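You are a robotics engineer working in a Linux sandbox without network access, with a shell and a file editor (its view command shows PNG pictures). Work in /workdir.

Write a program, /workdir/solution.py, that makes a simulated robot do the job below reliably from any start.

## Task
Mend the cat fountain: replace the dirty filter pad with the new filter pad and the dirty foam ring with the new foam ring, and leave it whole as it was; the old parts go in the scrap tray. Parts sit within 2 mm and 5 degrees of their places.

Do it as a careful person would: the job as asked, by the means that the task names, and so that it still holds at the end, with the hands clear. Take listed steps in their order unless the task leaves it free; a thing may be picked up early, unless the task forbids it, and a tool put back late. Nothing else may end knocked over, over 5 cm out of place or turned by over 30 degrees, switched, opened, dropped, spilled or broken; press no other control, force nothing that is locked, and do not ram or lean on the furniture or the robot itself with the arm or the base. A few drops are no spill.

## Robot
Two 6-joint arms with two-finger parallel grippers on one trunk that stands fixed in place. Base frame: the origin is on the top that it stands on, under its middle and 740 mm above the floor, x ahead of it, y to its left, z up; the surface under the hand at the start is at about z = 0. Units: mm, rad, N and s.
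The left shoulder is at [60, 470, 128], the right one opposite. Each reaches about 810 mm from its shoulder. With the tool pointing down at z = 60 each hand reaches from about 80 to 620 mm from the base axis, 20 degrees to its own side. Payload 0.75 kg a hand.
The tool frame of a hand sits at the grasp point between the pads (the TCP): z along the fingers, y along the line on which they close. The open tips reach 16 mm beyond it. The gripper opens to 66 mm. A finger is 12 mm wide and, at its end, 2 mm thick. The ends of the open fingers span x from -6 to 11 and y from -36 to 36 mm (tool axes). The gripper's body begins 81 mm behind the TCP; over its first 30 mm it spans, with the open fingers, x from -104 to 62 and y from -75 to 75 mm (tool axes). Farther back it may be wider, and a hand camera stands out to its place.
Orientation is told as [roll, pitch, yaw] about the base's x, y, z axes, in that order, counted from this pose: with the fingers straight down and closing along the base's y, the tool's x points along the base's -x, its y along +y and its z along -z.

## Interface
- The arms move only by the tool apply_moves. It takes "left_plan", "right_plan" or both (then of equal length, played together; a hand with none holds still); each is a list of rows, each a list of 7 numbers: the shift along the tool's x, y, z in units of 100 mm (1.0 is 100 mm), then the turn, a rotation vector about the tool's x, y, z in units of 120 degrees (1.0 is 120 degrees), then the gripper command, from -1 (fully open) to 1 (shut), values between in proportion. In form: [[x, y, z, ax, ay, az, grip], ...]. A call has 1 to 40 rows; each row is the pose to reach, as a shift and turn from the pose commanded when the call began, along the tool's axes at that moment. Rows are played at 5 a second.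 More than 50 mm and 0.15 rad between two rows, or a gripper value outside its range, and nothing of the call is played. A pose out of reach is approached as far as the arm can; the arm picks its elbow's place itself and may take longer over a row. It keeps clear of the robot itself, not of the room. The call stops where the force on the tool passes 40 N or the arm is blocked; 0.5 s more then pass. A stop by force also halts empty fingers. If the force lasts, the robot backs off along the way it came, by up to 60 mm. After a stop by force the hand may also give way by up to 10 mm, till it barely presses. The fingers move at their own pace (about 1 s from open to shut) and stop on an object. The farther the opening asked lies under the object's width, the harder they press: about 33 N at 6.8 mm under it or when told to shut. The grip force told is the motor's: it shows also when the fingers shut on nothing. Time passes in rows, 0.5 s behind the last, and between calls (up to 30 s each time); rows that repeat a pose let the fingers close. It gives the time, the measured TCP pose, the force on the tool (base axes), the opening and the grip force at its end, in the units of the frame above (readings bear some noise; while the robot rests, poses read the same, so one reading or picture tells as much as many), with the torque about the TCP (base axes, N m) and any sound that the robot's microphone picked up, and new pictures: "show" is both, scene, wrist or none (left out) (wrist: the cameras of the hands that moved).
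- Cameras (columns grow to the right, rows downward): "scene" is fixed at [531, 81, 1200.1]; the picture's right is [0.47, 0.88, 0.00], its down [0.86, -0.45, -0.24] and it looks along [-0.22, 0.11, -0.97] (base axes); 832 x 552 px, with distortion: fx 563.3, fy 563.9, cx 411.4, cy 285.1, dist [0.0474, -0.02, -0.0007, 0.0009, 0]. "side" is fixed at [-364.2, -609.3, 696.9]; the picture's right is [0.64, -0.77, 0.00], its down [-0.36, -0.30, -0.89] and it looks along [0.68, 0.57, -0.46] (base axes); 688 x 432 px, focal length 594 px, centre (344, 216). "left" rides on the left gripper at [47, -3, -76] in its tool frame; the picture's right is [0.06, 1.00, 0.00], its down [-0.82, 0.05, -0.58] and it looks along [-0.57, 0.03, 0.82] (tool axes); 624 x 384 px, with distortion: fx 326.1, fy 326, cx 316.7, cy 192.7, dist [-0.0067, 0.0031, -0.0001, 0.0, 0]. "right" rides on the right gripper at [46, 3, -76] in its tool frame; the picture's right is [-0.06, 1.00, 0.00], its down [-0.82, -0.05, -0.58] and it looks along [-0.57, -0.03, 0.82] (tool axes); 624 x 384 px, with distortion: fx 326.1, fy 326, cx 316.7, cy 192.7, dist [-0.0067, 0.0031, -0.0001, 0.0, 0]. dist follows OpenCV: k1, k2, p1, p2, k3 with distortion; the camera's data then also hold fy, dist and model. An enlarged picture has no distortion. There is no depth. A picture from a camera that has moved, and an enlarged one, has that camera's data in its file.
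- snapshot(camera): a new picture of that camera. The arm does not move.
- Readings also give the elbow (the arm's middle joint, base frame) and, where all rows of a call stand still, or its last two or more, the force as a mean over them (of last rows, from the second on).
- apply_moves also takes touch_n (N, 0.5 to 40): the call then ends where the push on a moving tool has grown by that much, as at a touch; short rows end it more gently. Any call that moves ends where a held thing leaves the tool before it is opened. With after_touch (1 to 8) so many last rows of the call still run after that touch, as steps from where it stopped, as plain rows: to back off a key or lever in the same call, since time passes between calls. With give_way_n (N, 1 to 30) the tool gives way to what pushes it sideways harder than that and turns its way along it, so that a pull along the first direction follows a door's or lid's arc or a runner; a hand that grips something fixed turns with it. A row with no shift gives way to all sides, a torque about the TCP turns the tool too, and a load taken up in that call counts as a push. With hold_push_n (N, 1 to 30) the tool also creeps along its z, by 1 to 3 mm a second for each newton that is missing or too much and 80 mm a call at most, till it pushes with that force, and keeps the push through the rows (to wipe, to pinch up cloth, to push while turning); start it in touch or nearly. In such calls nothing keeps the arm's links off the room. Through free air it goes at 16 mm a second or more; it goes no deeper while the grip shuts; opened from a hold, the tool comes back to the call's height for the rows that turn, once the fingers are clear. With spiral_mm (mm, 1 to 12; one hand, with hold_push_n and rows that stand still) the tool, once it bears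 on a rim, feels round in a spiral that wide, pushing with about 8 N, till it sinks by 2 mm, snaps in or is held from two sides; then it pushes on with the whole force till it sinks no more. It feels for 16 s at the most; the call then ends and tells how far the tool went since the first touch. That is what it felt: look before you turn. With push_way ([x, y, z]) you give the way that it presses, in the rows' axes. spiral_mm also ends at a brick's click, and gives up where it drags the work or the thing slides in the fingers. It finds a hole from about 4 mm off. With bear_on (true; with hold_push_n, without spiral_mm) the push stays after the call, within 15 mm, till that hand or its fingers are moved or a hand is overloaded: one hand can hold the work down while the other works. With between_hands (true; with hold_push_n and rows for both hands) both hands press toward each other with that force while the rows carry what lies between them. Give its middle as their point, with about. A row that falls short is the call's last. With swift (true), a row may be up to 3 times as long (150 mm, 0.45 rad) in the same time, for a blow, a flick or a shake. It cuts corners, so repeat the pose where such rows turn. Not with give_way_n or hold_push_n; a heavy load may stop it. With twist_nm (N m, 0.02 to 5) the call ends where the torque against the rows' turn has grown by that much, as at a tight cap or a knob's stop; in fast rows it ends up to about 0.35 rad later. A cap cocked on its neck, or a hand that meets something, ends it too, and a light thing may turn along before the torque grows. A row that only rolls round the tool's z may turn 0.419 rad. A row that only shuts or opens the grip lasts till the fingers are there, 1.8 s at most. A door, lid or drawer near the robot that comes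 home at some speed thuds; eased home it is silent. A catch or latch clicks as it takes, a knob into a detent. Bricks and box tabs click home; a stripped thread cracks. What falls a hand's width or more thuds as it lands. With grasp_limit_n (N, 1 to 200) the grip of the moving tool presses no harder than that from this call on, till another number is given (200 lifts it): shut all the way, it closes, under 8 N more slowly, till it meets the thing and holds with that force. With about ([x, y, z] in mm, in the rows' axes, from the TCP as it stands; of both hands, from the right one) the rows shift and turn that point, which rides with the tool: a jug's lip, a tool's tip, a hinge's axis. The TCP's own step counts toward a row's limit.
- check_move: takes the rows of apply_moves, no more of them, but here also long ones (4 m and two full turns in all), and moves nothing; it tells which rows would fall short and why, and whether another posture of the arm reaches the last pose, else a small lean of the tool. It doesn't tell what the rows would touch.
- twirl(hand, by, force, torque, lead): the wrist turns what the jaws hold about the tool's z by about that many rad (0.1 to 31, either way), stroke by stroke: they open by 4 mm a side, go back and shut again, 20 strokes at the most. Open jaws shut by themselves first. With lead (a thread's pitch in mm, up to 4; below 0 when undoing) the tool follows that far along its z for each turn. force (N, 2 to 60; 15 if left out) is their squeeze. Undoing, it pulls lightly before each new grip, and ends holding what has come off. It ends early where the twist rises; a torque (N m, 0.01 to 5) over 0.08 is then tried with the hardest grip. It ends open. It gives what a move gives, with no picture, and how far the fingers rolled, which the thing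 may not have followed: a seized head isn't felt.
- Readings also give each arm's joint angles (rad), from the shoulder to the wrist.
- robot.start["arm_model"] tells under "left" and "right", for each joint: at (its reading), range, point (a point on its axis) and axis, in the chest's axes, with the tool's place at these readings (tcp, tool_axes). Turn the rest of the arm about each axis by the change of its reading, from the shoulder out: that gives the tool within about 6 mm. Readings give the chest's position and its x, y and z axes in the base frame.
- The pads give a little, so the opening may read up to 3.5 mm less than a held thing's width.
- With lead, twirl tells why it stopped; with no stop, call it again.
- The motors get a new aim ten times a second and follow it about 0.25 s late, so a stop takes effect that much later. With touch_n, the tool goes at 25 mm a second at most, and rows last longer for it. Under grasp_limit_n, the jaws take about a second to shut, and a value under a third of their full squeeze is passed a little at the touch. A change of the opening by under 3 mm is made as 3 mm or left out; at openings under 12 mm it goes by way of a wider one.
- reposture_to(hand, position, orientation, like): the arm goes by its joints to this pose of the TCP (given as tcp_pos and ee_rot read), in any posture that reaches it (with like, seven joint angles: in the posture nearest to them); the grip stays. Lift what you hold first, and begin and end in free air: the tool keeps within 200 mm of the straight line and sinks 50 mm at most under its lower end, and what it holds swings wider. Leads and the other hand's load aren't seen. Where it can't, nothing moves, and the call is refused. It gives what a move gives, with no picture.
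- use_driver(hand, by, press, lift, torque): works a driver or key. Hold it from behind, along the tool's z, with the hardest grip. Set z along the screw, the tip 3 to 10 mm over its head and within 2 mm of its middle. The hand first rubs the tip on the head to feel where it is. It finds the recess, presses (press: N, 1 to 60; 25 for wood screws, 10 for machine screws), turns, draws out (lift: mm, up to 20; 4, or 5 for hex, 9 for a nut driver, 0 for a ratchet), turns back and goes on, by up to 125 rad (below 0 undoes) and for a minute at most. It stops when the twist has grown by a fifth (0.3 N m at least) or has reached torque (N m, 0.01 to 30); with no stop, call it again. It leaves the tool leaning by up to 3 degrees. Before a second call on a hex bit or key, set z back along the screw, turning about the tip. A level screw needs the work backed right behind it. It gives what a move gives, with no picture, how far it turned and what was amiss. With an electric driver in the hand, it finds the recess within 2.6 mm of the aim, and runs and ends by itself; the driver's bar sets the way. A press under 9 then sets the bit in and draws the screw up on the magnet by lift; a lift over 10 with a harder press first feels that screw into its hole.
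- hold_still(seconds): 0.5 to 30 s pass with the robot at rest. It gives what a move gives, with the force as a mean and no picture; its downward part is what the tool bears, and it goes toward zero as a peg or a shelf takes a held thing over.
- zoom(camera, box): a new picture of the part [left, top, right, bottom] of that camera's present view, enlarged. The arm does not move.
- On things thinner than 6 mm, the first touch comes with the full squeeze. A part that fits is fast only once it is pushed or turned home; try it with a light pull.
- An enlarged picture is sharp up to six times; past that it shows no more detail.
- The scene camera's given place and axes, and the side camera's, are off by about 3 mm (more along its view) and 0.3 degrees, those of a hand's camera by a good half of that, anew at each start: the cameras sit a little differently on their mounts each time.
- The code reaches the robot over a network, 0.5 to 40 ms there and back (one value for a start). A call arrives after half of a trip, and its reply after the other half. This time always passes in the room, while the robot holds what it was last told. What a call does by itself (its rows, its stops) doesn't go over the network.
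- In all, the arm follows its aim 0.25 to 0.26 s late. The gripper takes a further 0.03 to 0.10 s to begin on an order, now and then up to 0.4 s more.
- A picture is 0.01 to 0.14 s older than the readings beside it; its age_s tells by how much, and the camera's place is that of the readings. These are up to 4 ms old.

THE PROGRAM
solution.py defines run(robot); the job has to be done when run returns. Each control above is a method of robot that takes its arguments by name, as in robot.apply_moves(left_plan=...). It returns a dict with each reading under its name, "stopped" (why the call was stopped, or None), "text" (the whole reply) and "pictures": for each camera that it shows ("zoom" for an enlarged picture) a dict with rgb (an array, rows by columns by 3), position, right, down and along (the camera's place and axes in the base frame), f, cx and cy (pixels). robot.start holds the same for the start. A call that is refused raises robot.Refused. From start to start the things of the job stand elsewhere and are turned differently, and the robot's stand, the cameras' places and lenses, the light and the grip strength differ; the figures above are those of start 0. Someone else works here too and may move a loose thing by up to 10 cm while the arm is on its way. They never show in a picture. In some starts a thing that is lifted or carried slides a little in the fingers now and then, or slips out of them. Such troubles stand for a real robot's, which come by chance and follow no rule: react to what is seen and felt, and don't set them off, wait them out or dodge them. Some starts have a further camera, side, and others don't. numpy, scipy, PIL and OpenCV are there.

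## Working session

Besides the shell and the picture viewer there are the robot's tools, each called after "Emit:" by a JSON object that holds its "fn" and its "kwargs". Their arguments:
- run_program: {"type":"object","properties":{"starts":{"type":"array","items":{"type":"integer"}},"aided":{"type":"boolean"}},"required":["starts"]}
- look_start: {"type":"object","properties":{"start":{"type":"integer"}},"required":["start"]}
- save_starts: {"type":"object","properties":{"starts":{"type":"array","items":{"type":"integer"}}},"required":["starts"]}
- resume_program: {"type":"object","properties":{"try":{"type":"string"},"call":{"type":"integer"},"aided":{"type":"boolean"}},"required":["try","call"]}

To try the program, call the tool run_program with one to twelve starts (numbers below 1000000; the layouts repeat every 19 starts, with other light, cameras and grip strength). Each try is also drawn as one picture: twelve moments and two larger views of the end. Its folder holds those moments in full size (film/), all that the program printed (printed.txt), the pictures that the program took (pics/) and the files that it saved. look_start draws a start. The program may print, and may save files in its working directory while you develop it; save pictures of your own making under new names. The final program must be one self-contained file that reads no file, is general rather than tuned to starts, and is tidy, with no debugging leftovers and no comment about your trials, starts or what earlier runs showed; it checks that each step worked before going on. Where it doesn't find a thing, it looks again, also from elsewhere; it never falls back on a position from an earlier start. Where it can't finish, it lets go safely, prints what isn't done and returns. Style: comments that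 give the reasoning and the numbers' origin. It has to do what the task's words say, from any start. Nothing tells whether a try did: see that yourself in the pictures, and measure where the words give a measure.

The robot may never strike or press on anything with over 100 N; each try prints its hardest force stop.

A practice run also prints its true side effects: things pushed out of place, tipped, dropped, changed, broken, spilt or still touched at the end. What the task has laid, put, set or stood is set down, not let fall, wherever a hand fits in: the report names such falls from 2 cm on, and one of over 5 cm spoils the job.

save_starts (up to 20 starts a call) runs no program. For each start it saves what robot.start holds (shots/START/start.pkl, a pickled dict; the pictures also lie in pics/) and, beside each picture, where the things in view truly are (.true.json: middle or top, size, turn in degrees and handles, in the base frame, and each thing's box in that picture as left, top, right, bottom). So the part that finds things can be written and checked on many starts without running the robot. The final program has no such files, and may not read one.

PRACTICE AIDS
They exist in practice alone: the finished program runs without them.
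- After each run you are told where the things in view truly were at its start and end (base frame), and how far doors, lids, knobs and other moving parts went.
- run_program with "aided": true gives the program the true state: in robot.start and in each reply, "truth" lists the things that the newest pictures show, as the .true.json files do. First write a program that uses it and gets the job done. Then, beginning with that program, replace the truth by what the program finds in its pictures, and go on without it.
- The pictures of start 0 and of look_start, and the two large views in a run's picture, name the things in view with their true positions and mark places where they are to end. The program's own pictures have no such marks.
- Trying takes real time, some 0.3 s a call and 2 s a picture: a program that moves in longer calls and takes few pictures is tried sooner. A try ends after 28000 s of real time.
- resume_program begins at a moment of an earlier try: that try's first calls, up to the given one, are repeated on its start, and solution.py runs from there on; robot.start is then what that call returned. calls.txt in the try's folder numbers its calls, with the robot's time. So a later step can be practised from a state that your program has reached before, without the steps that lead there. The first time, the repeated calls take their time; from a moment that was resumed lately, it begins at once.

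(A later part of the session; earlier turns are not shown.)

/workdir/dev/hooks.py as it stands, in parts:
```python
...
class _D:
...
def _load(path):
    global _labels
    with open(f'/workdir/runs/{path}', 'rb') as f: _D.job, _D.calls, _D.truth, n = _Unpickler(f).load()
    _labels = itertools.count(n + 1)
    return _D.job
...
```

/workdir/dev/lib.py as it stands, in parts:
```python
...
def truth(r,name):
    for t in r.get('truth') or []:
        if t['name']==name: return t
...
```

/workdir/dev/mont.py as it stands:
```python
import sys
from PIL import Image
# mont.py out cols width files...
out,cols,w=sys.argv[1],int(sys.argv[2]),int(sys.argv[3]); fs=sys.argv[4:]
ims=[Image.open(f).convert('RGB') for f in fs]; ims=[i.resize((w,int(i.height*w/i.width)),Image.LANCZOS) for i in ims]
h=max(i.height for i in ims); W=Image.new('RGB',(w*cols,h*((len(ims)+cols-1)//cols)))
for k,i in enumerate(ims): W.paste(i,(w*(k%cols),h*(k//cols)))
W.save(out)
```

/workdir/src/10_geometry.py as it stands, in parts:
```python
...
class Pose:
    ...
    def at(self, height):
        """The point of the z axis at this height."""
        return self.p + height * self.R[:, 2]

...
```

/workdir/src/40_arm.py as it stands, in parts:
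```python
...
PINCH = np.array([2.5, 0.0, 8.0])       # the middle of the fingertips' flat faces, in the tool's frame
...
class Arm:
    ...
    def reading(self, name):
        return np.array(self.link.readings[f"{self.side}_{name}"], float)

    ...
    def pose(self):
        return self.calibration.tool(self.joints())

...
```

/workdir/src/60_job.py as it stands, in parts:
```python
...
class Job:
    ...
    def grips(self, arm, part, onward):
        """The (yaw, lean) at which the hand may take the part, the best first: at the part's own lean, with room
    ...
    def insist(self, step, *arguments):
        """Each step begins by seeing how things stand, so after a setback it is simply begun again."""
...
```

Emit:
{"fn": "run_program", "kwargs": {"starts": [30,31,32,33,34,35], "aided": true}}

```text
start 30: the program ran to its end; ended at 1144 s after 852 calls; force stops 0; side effects: none; picture: runs/033_start30/film.png
truly, at the start (base frame, mm): cat fountain bowl middle [251.0, 158.0, 69.0], turned -73.0 degrees; foam ring middle [412.0, 284.0, 13.0], turned -31.0 degrees; filter pad middle [293.0, 468.0, 11.0], turned 32.0 degrees; steel dome middle [251.0, 158.0, 98.0], turned -73.0 degrees; flower spout middle [251.0, 158.0, 139.0], turned -73.0 degrees; scrap tray top [440.0, -120.0, 4.0], turned -90.0 degrees; leaflet middle [590.0, 307.0, 133.0], turned -86.0 degrees
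truly, at the end (base frame, mm): cat fountain bowl middle [251.0, 158.0, 69.0], turned -73.0 degrees; foam ring middle [251.0, 157.0, 30.0], turned -62.0 degrees; filter pad middle [252.0, 157.0, 78.0], turned -13.0 degrees; steel dome middle [251.0, 158.0, 98.0], turned -73.0 degrees; flower spout middle [251.0, 158.0, 139.0], turned -74.0 degrees; dirty filter pad middle [440.0, -163.0, 15.0], turned -129.0 degrees; dirty foam ring middle [441.0, -51.0, 17.0], turned -68.0 degrees; scrap tray top [440.0, -120.0, 4.0], turned -90.0 degrees
The fountain is mended.
calls 852 time 1143 cpu 54

start 31: the program ran to its end; ended at 848 s after 613 calls; force stops 0; side effects: none; picture: runs/033_start31/film.png
truly, at the start (base frame, mm): cat fountain bowl middle [111.0, 142.0, 69.0], turned -90.0 degrees; foam ring middle [296.0, 122.0, 13.0], turned 169.0 degrees; filter pad middle [225.0, 388.0, 11.0], turned -109.0 degrees; steel dome middle [111.0, 142.0, 98.0], turned -90.0 degrees; flower spout middle [111.0, 142.0, 139.0], turned -90.0 degrees; scrap tray top [340.0, -120.0, 4.0], turned -90.0 degrees; leaflet middle [486.0, 259.0, 133.0], turned -91.0 degrees
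truly, at the end (base frame, mm): cat fountain bowl middle [111.0, 142.0, 69.0], turned -90.0 degrees; foam ring middle [111.0, 143.0, 30.0], turned 158.0 degrees; pump cage middle [262.0, 223.0, 27.0], turned 176.0 degrees; filter holder middle [-92.0, 265.0, 17.0], turned -134.0 degrees; filter pad middle [225.0, 388.0, 11.0], turned -109.0 degrees; steel dome middle [333.0, 599.0, 24.0], turned 17.0 degrees; flower spout middle [-45.0, 151.0, 17.0], turned 171.0 degrees; dirty filter pad middle [340.0, -162.0, 15.0], turned -135.0 degrees; dirty foam ring middle [339.0, -47.0, 17.0], turned -72.0 degrees; scrap tray top [340.0, -120.0, 4.0], turned -90.0 degrees
Cannot finish: the left arm has no way there.
Not done: the pump cage is not in the fountain; the filter holder is not in the fountain; the new filter pad is not in the fountain; the steel dome is not in the fountain; the flower spout is not in the fountain.
calls 613 time 848 cpu 131

start 32: the program ran to its end; ended at 1172 s after 899 calls; force stops 0; side effects: none; picture: runs/033_start32/film.png
truly, at the start (base frame, mm): cat fountain bowl middle [194.0, 215.0, 69.0], turned -79.0 degrees; foam ring middle [444.0, 179.0, 13.0], turned -128.0 degrees; filter pad middle [344.0, 414.0, 11.0], turned 89.0 degrees; steel dome middle [194.0, 215.0, 98.0], turned -79.0 degrees; flower spout middle [194.0, 215.0, 139.0], turned -79.0 degrees; scrap tray top [440.0, -120.0, 4.0], turned -90.0 degrees
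truly, at the end (base frame, mm): cat fountain bowl middle [194.0, 215.0, 69.0], turned -79.0 degrees; foam ring middle [194.0, 214.0, 30.0], turned -160.0 degrees; filter pad middle [194.0, 214.0, 78.0], turned 41.0 degrees; steel dome middle [194.0, 215.0, 98.0], turned -85.0 degrees; flower spout middle [194.0, 215.0, 139.0], turned -78.0 degrees; dirty filter pad middle [439.0, -160.0, 15.0], turned -132.0 degrees; dirty foam ring middle [442.0, -51.0, 17.0], turned 121.0 degrees; scrap tray top [440.0, -120.0, 4.0], turned -90.0 degrees
The fountain is mended.
calls 899 time 1171 cpu 61

start 33: the program ran to its end; ended at 870 s after 588 calls; force stops 0; side effects: cf sponge old was dropped, not set down; picture: runs/033_start33/film.png
truly, at the start (base frame, mm): cat fountain bowl middle [185.0, 95.0, 69.0], turned -90.0 degrees; foam ring middle [213.0, 261.0, 13.0], turned -168.0 degrees; filter pad middle [283.0, 533.0, 11.0], turned 51.0 degrees; steel dome middle [185.0, 95.0, 98.0], turned -90.0 degrees; flower spout middle [185.0, 95.0, 139.0], turned -90.0 degrees; scrap tray top [390.0, -120.0, 4.0], turned -90.0 degrees; leaflet middle [540.0, 243.0, 133.0], turned -91.0 degrees
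truly, at the end (base frame, mm): cat fountain bowl middle [185.0, 95.0, 69.0], turned -90.0 degrees; foam ring middle [213.0, 261.0, 13.0], turned -168.0 degrees; pump cage middle [383.0, 215.0, 25.0], turned -98.0 degrees; filter holder middle [329.0, 351.0, 17.0], turned -43.0 degrees; filter pad middle [283.0, 533.0, 11.0], turned 51.0 degrees; steel dome middle [-8.0, 194.0, 24.0], turned -126.0 degrees; flower spout middle [331.0, 141.0, 17.0], turned -40.0 degrees; dirty filter pad middle [391.0, -160.0, 15.0], turned -157.0 degrees; dirty foam ring middle [212.0, 79.0, 39.0], turned 172.0 degrees; scrap tray top [390.0, -120.0, 4.0], turned -90.0 degrees
Cannot finish: the fingers did not close on the dirty foam ring.
Not done: the dirty foam ring is not in the scrap tray; the new foam ring is not in the fountain; the pump cage is not in the fountain; the filter holder is not in the fountain; the new filter pad is not in the fountain; the steel dome is not in the fountain; the flower spout is not in the fountain.
calls 588 time 870 cpu 64

start 34: the program ran to its end; ended at 740 s after 554 calls; force stops 0; side effects: none; picture: runs/033_start34/film.png
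truly, at the start (base frame, mm): cat fountain bowl middle [204.0, 108.0, 69.0], turned -132.0 degrees; foam ring middle [283.0, 321.0, 13.0], turned 37.0 degrees; filter pad middle [266.0, 460.0, 11.0], turned -15.0 degrees; steel dome middle [204.0, 108.0, 98.0], turned -132.0 degrees; flower spout middle [204.0, 108.0, 139.0], turned -132.0 degrees; scrap tray top [440.0, -120.0, 4.0], turned -90.0 degrees; leaflet middle [568.0, 251.0, 133.0], turned -89.0 degrees
truly, at the end (base frame, mm): cat fountain bowl middle [204.0, 108.0, 69.0], turned -132.0 degrees; foam ring middle [204.0, 107.0, 30.0], turned 6.0 degrees; pump cage middle [273.0, 146.0, 105.0], turned -138.0 degrees; filter holder middle [411.0, 585.0, 17.0], turned -47.0 degrees; filter pad middle [266.0, 460.0, 11.0], turned -15.0 degrees; steel dome middle [18.0, 206.0, 24.0], turned -166.0 degrees; flower spout middle [358.0, 122.0, 17.0], turned -108.0 degrees; dirty filter pad middle [439.0, -159.0, 15.0], turned 176.0 degrees; dirty foam ring middle [442.0, -52.0, 17.0], turned -118.0 degrees; scrap tray top [440.0, -120.0, 4.0], turned -90.0 degrees
Cannot finish: the left arm has no way there.
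Not done: the pump cage is not in the fountain; the filter holder is not in the fountain; the new filter pad is not in the fountain; the steel dome is not in the fountain; the flower spout is not in the fountain.
calls 554 time 740 cpu 84

start 35: the program ran to its end; ended at 1154 s after 870 calls; force stops 0; side effects: none; picture: runs/033_start35/film.png
truly, at the start (base frame, mm): cat fountain bowl middle [185.0, 147.0, 69.0], turned -128.0 degrees; foam ring middle [340.0, 348.0, 13.0], turned 113.0 degrees; filter pad middle [401.0, 580.0, 11.0], turned 166.0 degrees; steel dome middle [185.0, 147.0, 98.0], turned -128.0 degrees; flower spout middle [185.0, 147.0, 139.0], turned -128.0 degrees; scrap tray top [440.0, -120.0, 4.0], turned -90.0 degrees; leaflet middle [604.0, 230.0, 133.0], turned -90.0 degrees
truly, at the end (base frame, mm): cat fountain bowl middle [186.0, 147.0, 69.0], turned -128.0 degrees; foam ring middle [186.0, 146.0, 30.0], turned 36.0 degrees; filter pad middle [186.0, 146.0, 78.0], turned 52.0 degrees; steel dome middle [185.0, 147.0, 98.0], turned -130.0 degrees; flower spout middle [186.0, 147.0, 139.0], turned -128.0 degrees; dirty filter pad middle [440.0, -161.0, 15.0], turned -176.0 degrees; dirty foam ring middle [440.0, -47.0, 17.0], turned -113.0 degrees; scrap tray top [440.0, -109.0, 4.0], turned -90.0 degrees
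The fountain is mended.
calls 870 time 1154 cpu 134
```

```bash
cd /workdir && cat > dev/inj <<'E'
#!/bin/sh
for d in /workdir/runs/$1*; do echo "== $(basename $d)"; awk '/!!/{ if (last==$1) next; last=$1; k=$0; sub(/.*(Setback|NoWay|DeadEnd)/,"",k); if (k==pk) next; pk=k } /STOPPED/{pk=""} /STOPPED|!!/{ if ($0 !~ /injected slip|slipped out/) print } /trace v/{t=1} t&&/= True/{print; t=0}' $d/log.txt | sed -E 's/^ *([0-9]+) +[0-9.]+ +[0-9]+s/\1/; s/  */ /g; s/\[ /[/g; s/ \]/]/g; s/; the commanded pose.*//; s/\.[0-9]+//g; s/ yaw-?[0-9]+//g; s/STOPPED //' | cut -c1-110 | head -${2:-20}; done
E
chmod +x dev/inj; dev/inj 033
```

```text
== 033_start30
326 injected pump cage <[249 155 117] tilt0>
338 = True <[247 157 17] tilt1> true[251. 158. 37.] foot12 tilt0
649 stopped in row 7 (left hand): the held thing left the tool
649 !! along Setback the left arm was stopped: stopped in row 7 (left hand): the held thing left the tool
661 = True <[289 466 1] tilt0> true[292. 469. 11.] foot0 tilt0
787 !! pick Setback the fingers did not close on the flower spout
== 033_start31
175 injected dirty filter pad <[145 -34 58] tilt0>
187 = True <[144 -34 0] tilt0> true[159. -29. 11.] foot0 tilt0
331 injected pump cage <[236 204 80] tilt0>
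343 = True <[144 159 148] tilt90> true[183. 169. 105.] foot80 tilt0
383 !! locate Setback the pump cage is not to be seen
389 = True <[420 414 207] tilt39> true[183. 169. 105.] foot80 tilt0
409 = True <[454 408 22] tilt71> true[183. 169. 105.] foot80 tilt0
434 !! locate NoWay the left arm has no way there
467 injected dirty foam ring <[99 138. 150] tilt0>
475 = True <[99. 144 29] tilt1> true[110. 142. 30.] foot17 tilt0
518 !! review Setback the new foam ring does not show in its place
601 !! locate NoWay the left arm has no way there
== 033_start32
276 injected filter holder <[51 204 119] tilt0>
288 = True <[21 180 0] tilt0> true[28. 176. 17.] foot0 tilt0
320 injected pump cage <[189 218 118] tilt0>
332 = True <[188 220 17] tilt1> true[194. 215. 37.] foot12 tilt0
424 injected dirty foam ring <[335 43 95] tilt0>
434 = True <[337 75 -1] tilt0> true[344. 75. 13.] foot0 tilt180
460 !! pick Setback the fingers did not close on the dirty foam ring
603 stopped in row 2 (left hand): the held thing left the tool
603 !! along Setback the left arm was stopped: stopped in row 2 (left hand): the held thing left the tool
606 injected new foam ring <[190 219 100] tilt0>
614 = True <[185 223 28] tilt1> true[193. 215. 30.] foot17 tilt0
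== 033_start33
178 injected dirty filter pad <[158 -46 116] tilt0>
190 = True <[124 -93 -0] tilt0> true[119. -95. 11.] foot0 tilt0
392 injected dirty foam ring <[294 5 99] tilt0>
404 = True <[223 71 7] tilt34> true[212. 79. 39.] foot7 tilt130
420 !! pick Setback the right arm did not get there
438 !! locate NoWay the right arm has no way there
454 !! locate Setback the dirty foam ring is not to be seen
458 = True <H[427 912 34] lean90> true[212. 79. 39.] foot7 tilt130
486 !! pick Setback the fingers did not close on the dirty foam ring
== 033_start34
181 injected dirty filter pad <[157 -67 89] tilt0>
193 = True <[181 -40 0] tilt0> true[178. -43. 11.] foot0 tilt0
349 injected pump cage <[324 225 59] tilt0>
361 = True <[332 204 -0] tilt0> true[330. 201. 25.] foot0 tilt0
501 injected pump cage <[212 114 156] tilt0>
511 = True <[171 81 31] tilt89> true[273. 146. 105.] foot80 tilt0
544 !! locate NoWay the left arm has no way there
== 033_start35
122 injected steel dome <[181 142 123] tilt0>
134 = True <[182 143 73] tilt0> true[185. 148. 98.] foot74 tilt0
310 injected filter holder <[181 142. 145] tilt0>
322 = True <[182 142 63] tilt0> true[185. 147. 81.] foot64 tilt0
623 injected filter holder <[176 142 157] tilt0>
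633 = True <[164 148 120] tilt50> true[155. 158. 131.] foot42 tilt50
```

```bash
cd /workdir && ls runs/033_start34/film | tail -4; python3 dev/mont.py /tmp/m.png 3 620 runs/033_start34/rec3_left.png runs/033_start34/rec3_scene.png runs/033_start34/v/$(grep -m3 -E 'trace v' runs/033_start34/log.txt | tail -1 | awk '{print $5}').png runs/033_start31/rec2_left.png runs/033_start31/rec2_scene.png runs/033_start31/v/$(grep -m2 -E 'trace v' runs/033_start31/log.txt | tail -1 | awk '{print $5}').png; dev/lg 033_start34 499 530 'SYNC|along|rest' | cut -c1-120 | awk '/search/{n++; if(n>3) next} !/search/{n=0} 1' | head -40
```

```text
08_491s.png
09_553s.png
10_655s.png
11_740s.png
501 STOPPED injected pump cage <[212.72 114.05 156.33] tilt0.3 yaw18.9>
502 !! thread Setback the left arm was stopped: injected slip
502 !! install Setback the left arm was stopped: injected slip
504 recover
504 check_grip left
506 set_fingers (0, 15.0) -> 0.0 gf0.0
507 set_fingers (46.0,) -> 46.4 gf0.0
507 !! check_grip Setback the pump cage has slipped out
507 !! recover Setback the pump cage has slipped out
507 recover
507 rise left
507 rise right
507 trace pump cage
511 trace v086 pump cage (0) 130
511 search v086 [<[210.77 110.65 -10.14] tilt1.8 yaw-0.0> share0.62 n56] d [-0.32 2.65 -10.14]
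511 search v086 [<[214.02 117.57 -2.66] tilt6.8 yaw-0.0> share0.58 n79] d [5.47 -1.3 -14.36]
511 search v086 [<[200.77 112.82 27.63] tilt5.8 yaw0.0> share0.51 n117] d [0.52 -14.12 -4.07]
511 = False None true[273. 146. 105.] foot80.0 tilt0 yaw-138.0
511 trace v086 pump cage (12,24,36) 130
511 search v086 [<[201.62 106.42 7.52] tilt13.5 yaw-0.0> share0.64 n121] d [-7.71 0.41 1.34]
511 search v086 [<[205.56 114.45 59.64] tilt30.1 yaw-0.7> share0.55 n90] d [-1.3 -3.79 5.75]
511 search v086 [<[222.81 117.64 33.03] tilt27.4 yaw-0.4> share0.54 n129] d [2.49 -5. -0.85]
511 = False None true[273. 146. 105.] foot80.0 tilt0 yaw-138.0
511 trace v086 pump cage (55,72,90) 130
511 search v086 [<[235.49 231.26 49.05] tilt88.8 yaw-1.9> share0.61 n90] d [11.88 -4.15 19.25]
511 search v086 [<[219.42 238.7 84.66] tilt89.3 yaw-3.2> share0.54 n71] d [-4.48 2.63 6.4]
511 search v086 [<H[220.09 90.12 73.63] lean88.4 yaw47> share0.57 n76] d [7.27 -8.15 1.11]
511 = True <[171.32 81.31 31.59] tilt89.6 yaw18.7> true[273. 146. 105.] foot80.0 tilt0 yaw-138.0
511 locate left pump cage
515 sight left pump cage 20 v087
515 search v087 [<[187.58 88.03 39.1] tilt89.5 yaw21.9> share0.59 n44] d [16.27 6.72 7.51]
515 = True <[187.58 88.03 39.1] tilt89.5 yaw21.9> true[273. 146. 105.] foot80.0 tilt0 yaw-138.0
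515 install pump cage
515 locate left fountain
519 sight left fountain 20 v088
519 search v088 [<[206.76 111.13 -0.62] tilt0.3 yaw18.0> share0.75 n368] d [0.56 -0.09 -0.62]
519 add True [<[206.53 111.14 -0.55] tilt0.1 yaw18.0> share0.78 n304] label50 cost69 n38 place[206.32 111.19]
519 = True <[206.32 111.19 0.] tilt0.0 yaw18.0> true[204. 108. 69.] foot0.0 tilt0 yaw-132.0
519 fetch left pump cage .
519 take_over left pump cage
```

View /tmp/m.png

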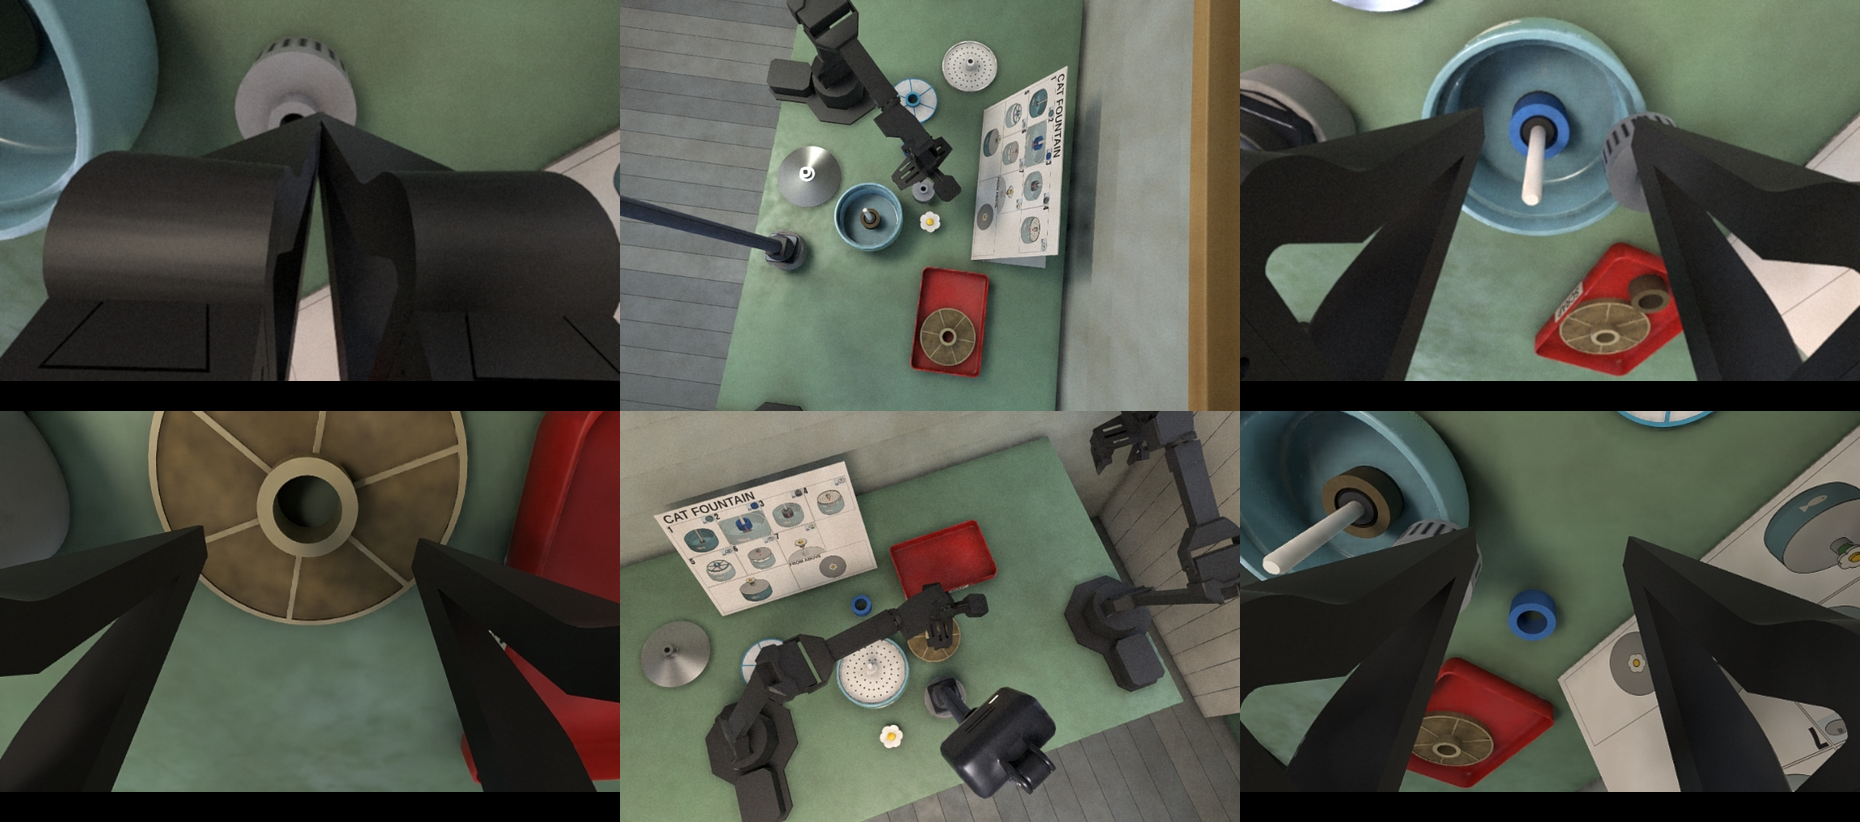

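```bash
cd /workdir && f() { dev/lg $1 $2 $3 'SYNC|rest|locate|inspect|search|add|!! (fetch|install|scrap|park)' | sed -E 's/<H\[[^ ]+ [^ ]+ ([^]]+)\][^>]*>/z\1/' | cut -c1-140; echo; }; f 033_start30 776 788 | grep -v 'along z[4-9]'; f 033_start32 449 461 | tail -9; f 033_start32 599 606; f 024_start11 303 309; dev/ev 033_start35 30 | grep -i tray
```

```text
776 = True <[99.77 189.78 0.] tilt0.0 yaw-110.7> true[103. 193. 17.] foot0.0 tilt0 yaw159.0
778 lower left z31. [0. 0. 1.]
779 TRUTH flower spout [103. 193. 17.] 159.0 -> [99. 283. 17.] 159.0 tilt 0
784 along z33. off[-0.04 -0.03 0.43] [-0.14 -0.1 -0.06] F[0.6 -1.7 4.3] w65.7
785 along z31. off[-0.14 -0.72 -0.16] [-0.25 -0.11 -0.06] F[-0.5 -1.8 5.4] w65.7
785 = 0.00
786 set_fingers (0, 15.0) -> 0.0 gf7.1
787 set_fingers (74.0,) -> 66.0 gf0.1
787 !! pick Setback the fingers did not close on the flower spout

460 recover
460 rise left
461 along z77.91 off[0.28 1.6 -8.58] [0.95 0.4 -0.02] F[-0.4 0. -6.6] w65.9
461 rise right
461 scrap dirty foam ring
461 fetch right dirty foam ring
461 take_over left dirty foam ring
461 pick left dirty foam ring

599 along z66.36 off[0.76 -0.72 0.83] [-0.22 -0.39 -0.19] F[0.7 -1.2 7.5] w43.7
600 along z60.36 off[1.16 -0.6 1.42] [-0.33 -0.39 -0.23] F[3.4 0.4 7.7] w43.9
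601 along z51.36 off[1.44 -0.01 0.07] [-0.16 0.06 0.25] F[2.5 1.7 5.2] w43.7
602 along z47.36 off[1.18 0.78 -0.11] [0.08 0.1 0.33] F[3.2 1.5 6.5] w43.7
603 STOPPED stopped in row 2 (left hand): the held thing left the tool; the commanded pose is now the measured one
603 !! along Setback the left arm was stopped: stopped in row 2 (left hand): the held thing left the tool; the commanded pose is now the mea
603 !! lower Setback the left arm was stopped: stopped in row 2 (left hand): the held thing left the tool; the commanded pose is now the mea
603 !! thread Setback the left arm was stopped: stopped in row 2 (left hand): the held thing left the tool; the commanded pose is now the me
603 recover
603 check_grip left
605 set_fingers (0, 2.5) -> 39.9 gf2.7
605 = grip pinch[0.18 0.1 0.01] axis[-24.75 0.02 -51.67] true[197. 215. 56.] foot37.0 tilt10 yaw-168.0
605 rise left
606 STOPPED injected new foam ring <[190.32 219.15 100.6] tilt0.2 yaw-63.1>

303 along z53.43 off[-0.37 0.34 -0.86] [0.11 0.03 -0.1] F[0.2 -1.7 4.8] w66.0
304 along z49.43 off[-0.36 0.06 -0.24] [0.26 0.12 -0.05] F[-0.2 -0.6 5.4] w66.0
305 along z48.29 off[-0.37 0.35 0.11] [0.16 0.06 -0.1] F[0. -1.7 5.1] w66.0
305 = 0.00
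306 TRUTH dirty foam ring [251. 158. 30.] -73.0 -> [251. 156. 30.] -73.0 tilt 0
306 set_fingers (0,) -> 48.8 gf13.0
306 lift left dirty foam ring -1.00
307 along z183.59 off[-1.01 0.1 0.37] [0.46 0.13 -0.24] F[0.2 -1.4 -6.5] w33.6
307 check_grip left
309 set_fingers (73.0,) -> 66.0 gf0.1
309 !! check_grip Setback the dirty foam ring has slipped out
309 !! lift Setback the dirty foam ring has slipped out
309 !! pick Setback the dirty foam ring has slipped out

276 TRUTH scrap tray [440. -120. 15.] -90.0 -> [440. -109. 15.] -90.0 tilt 0
```

```bash
cd /workdir && f() { dev/lg $1 $2 $3 'SYNC|rest|locate|inspect|search|add|!! (fetch|install|scrap|park)' | sed -E 's/<H\[[^ ]+ [^ ]+ ([^]]+)\][^>]*>/z\1/' | cut -c1-140; echo; }; f 033_start35 272 280;  f 033_start32 452 460 | head -12; grep -E ' install new foam' runs/033_start32/log.txt | head -2; cat > dev/e6.py <<'E'
def experiment(robot):
    job=_load('033_start32/ck/CALL.pkl'); w=job.world; arm=job.left; part=w.new_ring
    cg=Job.check_grip; grips=[]
    def check(self,arm):
        cg(self,arm); grips.append(f"w{arm.reading('width')}/{(arm.grip.at(part.pinch)-PINCH)@arm.grip.R[:,2]:.1f}")
    Job.check_grip=check
    for force in (1,1.5,2)*4:
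        part.force=force; grips.clear()
        job.insist(job.install,part); print(force,*grips,np.subtract(_D.truth['foam ring']['centre'],_D.truth['cat fountain bowl']['centre'])[:2])
        part.force=8; job.insist(job.park,part)
E
```

```text
272 along z70.2 off[0.72 -0.12 0.2] [0.19 0.08 0.04] F[2.5 2.3 3.4] w39.6
273 along z61.2 off[-0.54 -0.19 1.47] [-0.07 -0.06 -0.1] F[2.1 1.1 3.7] w39.6
274 along z47.7 off[-0.75 -0.17 1.09] [0.04 0.02 0.34] F[2.2 2.5 3.8] w39.6
275 along z32.7 off[-0.56 -0.26 0.03] [0.21 -0.2 -0.04] F[1.5 3. 3.7] w39.6
276 TRUTH scrap tray [440. -120. 15.] -90.0 -> [440. -109. 15.] -90.0 tilt 0
276 along z28.7 off[0.12 -0.92 -1.27] [-0.26 0.23 -0.15] F[-9.8 -7.9 0.7] w39.6
277 along z26.91 off[0.51 0.26 -0.02] [0. -0.16 0.06] F[9.6 6.1 -0.9] w39.6
277 = 0.00
277 let_go right <[438.9 -162. 4.] tilt0.0 yaw5.6> 45
278 set_fingers (64.0,) -> 63.6 gf0.0
279 along z72.1 off[-0.67 -0.14 -7.22] [-0.49 0.48 0.11] F[0.6 -1.3 -6.6] w63.6
279 sight right dirty filter pad
280 = True <[438.91 -162.03 4.] tilt0.0 yaw4.7> true[440. -161. 15.] foot4.0 tilt0 yaw-176.0
280 insist . filter holder
280 park filter holder
280 fetch left filter holder
280 take_over left filter holder

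452 along z61. off[0.46 0.16 -0.1] [0.04 0.22 0.07] F[0.8 -0.8 4.4] w65.9
453 along z57. off[0.51 -0.13 -0.16] [-0.08 0.03 -0.01] F[2.2 -1.5 3.8] w65.9
454 along z53. off[0.11 0.11 0.04] [-0.08 0.05 -0.05] F[1.2 -1. 4.8] w65.9
455 along z47. off[0.34 -0.52 0.3] [-0.07 0.17 -0.15] F[0.8 -0.5 5.6] w65.9
456 along z38. off[0.19 -0.41 0.33] [-0.08 -0.26 -0.32] F[1.5 -1.1 3.9] w65.9
457 along z33.29 off[-0.05 -0.11 -0.36] [0.28 -0.25 -0.18] F[1.7 -1.9 4.2] w65.9
458 along z31.29 off[-0.08 0.11 0.24] [0.28 -0.24 -0.19] F[1.5 -1.8 4.] w65.9
458 = 0.00
459 set_fingers (0, 15.0) -> 0.0 gf14.9
460 set_fingers (73.0,) -> 65.9 gf0.0
460 !! pick Setback the fingers did not close on the dirty foam ring
460 recover
 543  706.0    42s     install new foam ring
 618  806.9    48s     install new foam ring
```

```bash
cd /workdir; ls; wc -l src/*.py dev/*.py; cat build.sh; ls runs | tail -20
```

```text
build.sh
dev
pics
runs
shots
solution.py
src
start0
   158 src/10_geometry.py
   313 src/30_vision.py
   134 src/35_parts.py
   347 src/40_arm.py
   107 src/50_table.py
   276 src/55_world.py
   506 src/60_job.py
    39 dev/bundle.py
    11 dev/centre.py
    65 dev/core.py
    26 dev/e1.py
    28 dev/e2.py
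    30 dev/e3.py
    30 dev/e4.py
    24 dev/e5.py
    10 dev/e6.py
    23 dev/e7.py
     4 dev/ed.py
    29 dev/exp1.py
    11 dev/hand.py
   148 dev/hooks.py
    28 dev/inject.py
    25 dev/kin.py
    71 dev/lib.py
     8 dev/mont.py
    45 dev/mov.py
    27 dev/shapes0.py
    17 dev/slides.py
    29 dev/vis.py
  2569 total
#!/bin/sh
# build.sh [final | experiment-file]
cd /workdir
if [ "$1" = final ]; then cat src/*.py > solution.py; else cat src/*.py dev/hooks.py $1 > solution.py; fi
python3 -c "import ast;ast.parse(open('solution.py').read())"; wc -l solution.py
028_start21
028_start22
028_start23
028_start24
028_start25
028_start26
028_start27
028_start28
028_start29
028_start37
029_start37
030_start37
031_start37
032_start29
033_start30
033_start31
033_start32
033_start33
033_start34
033_start35
```

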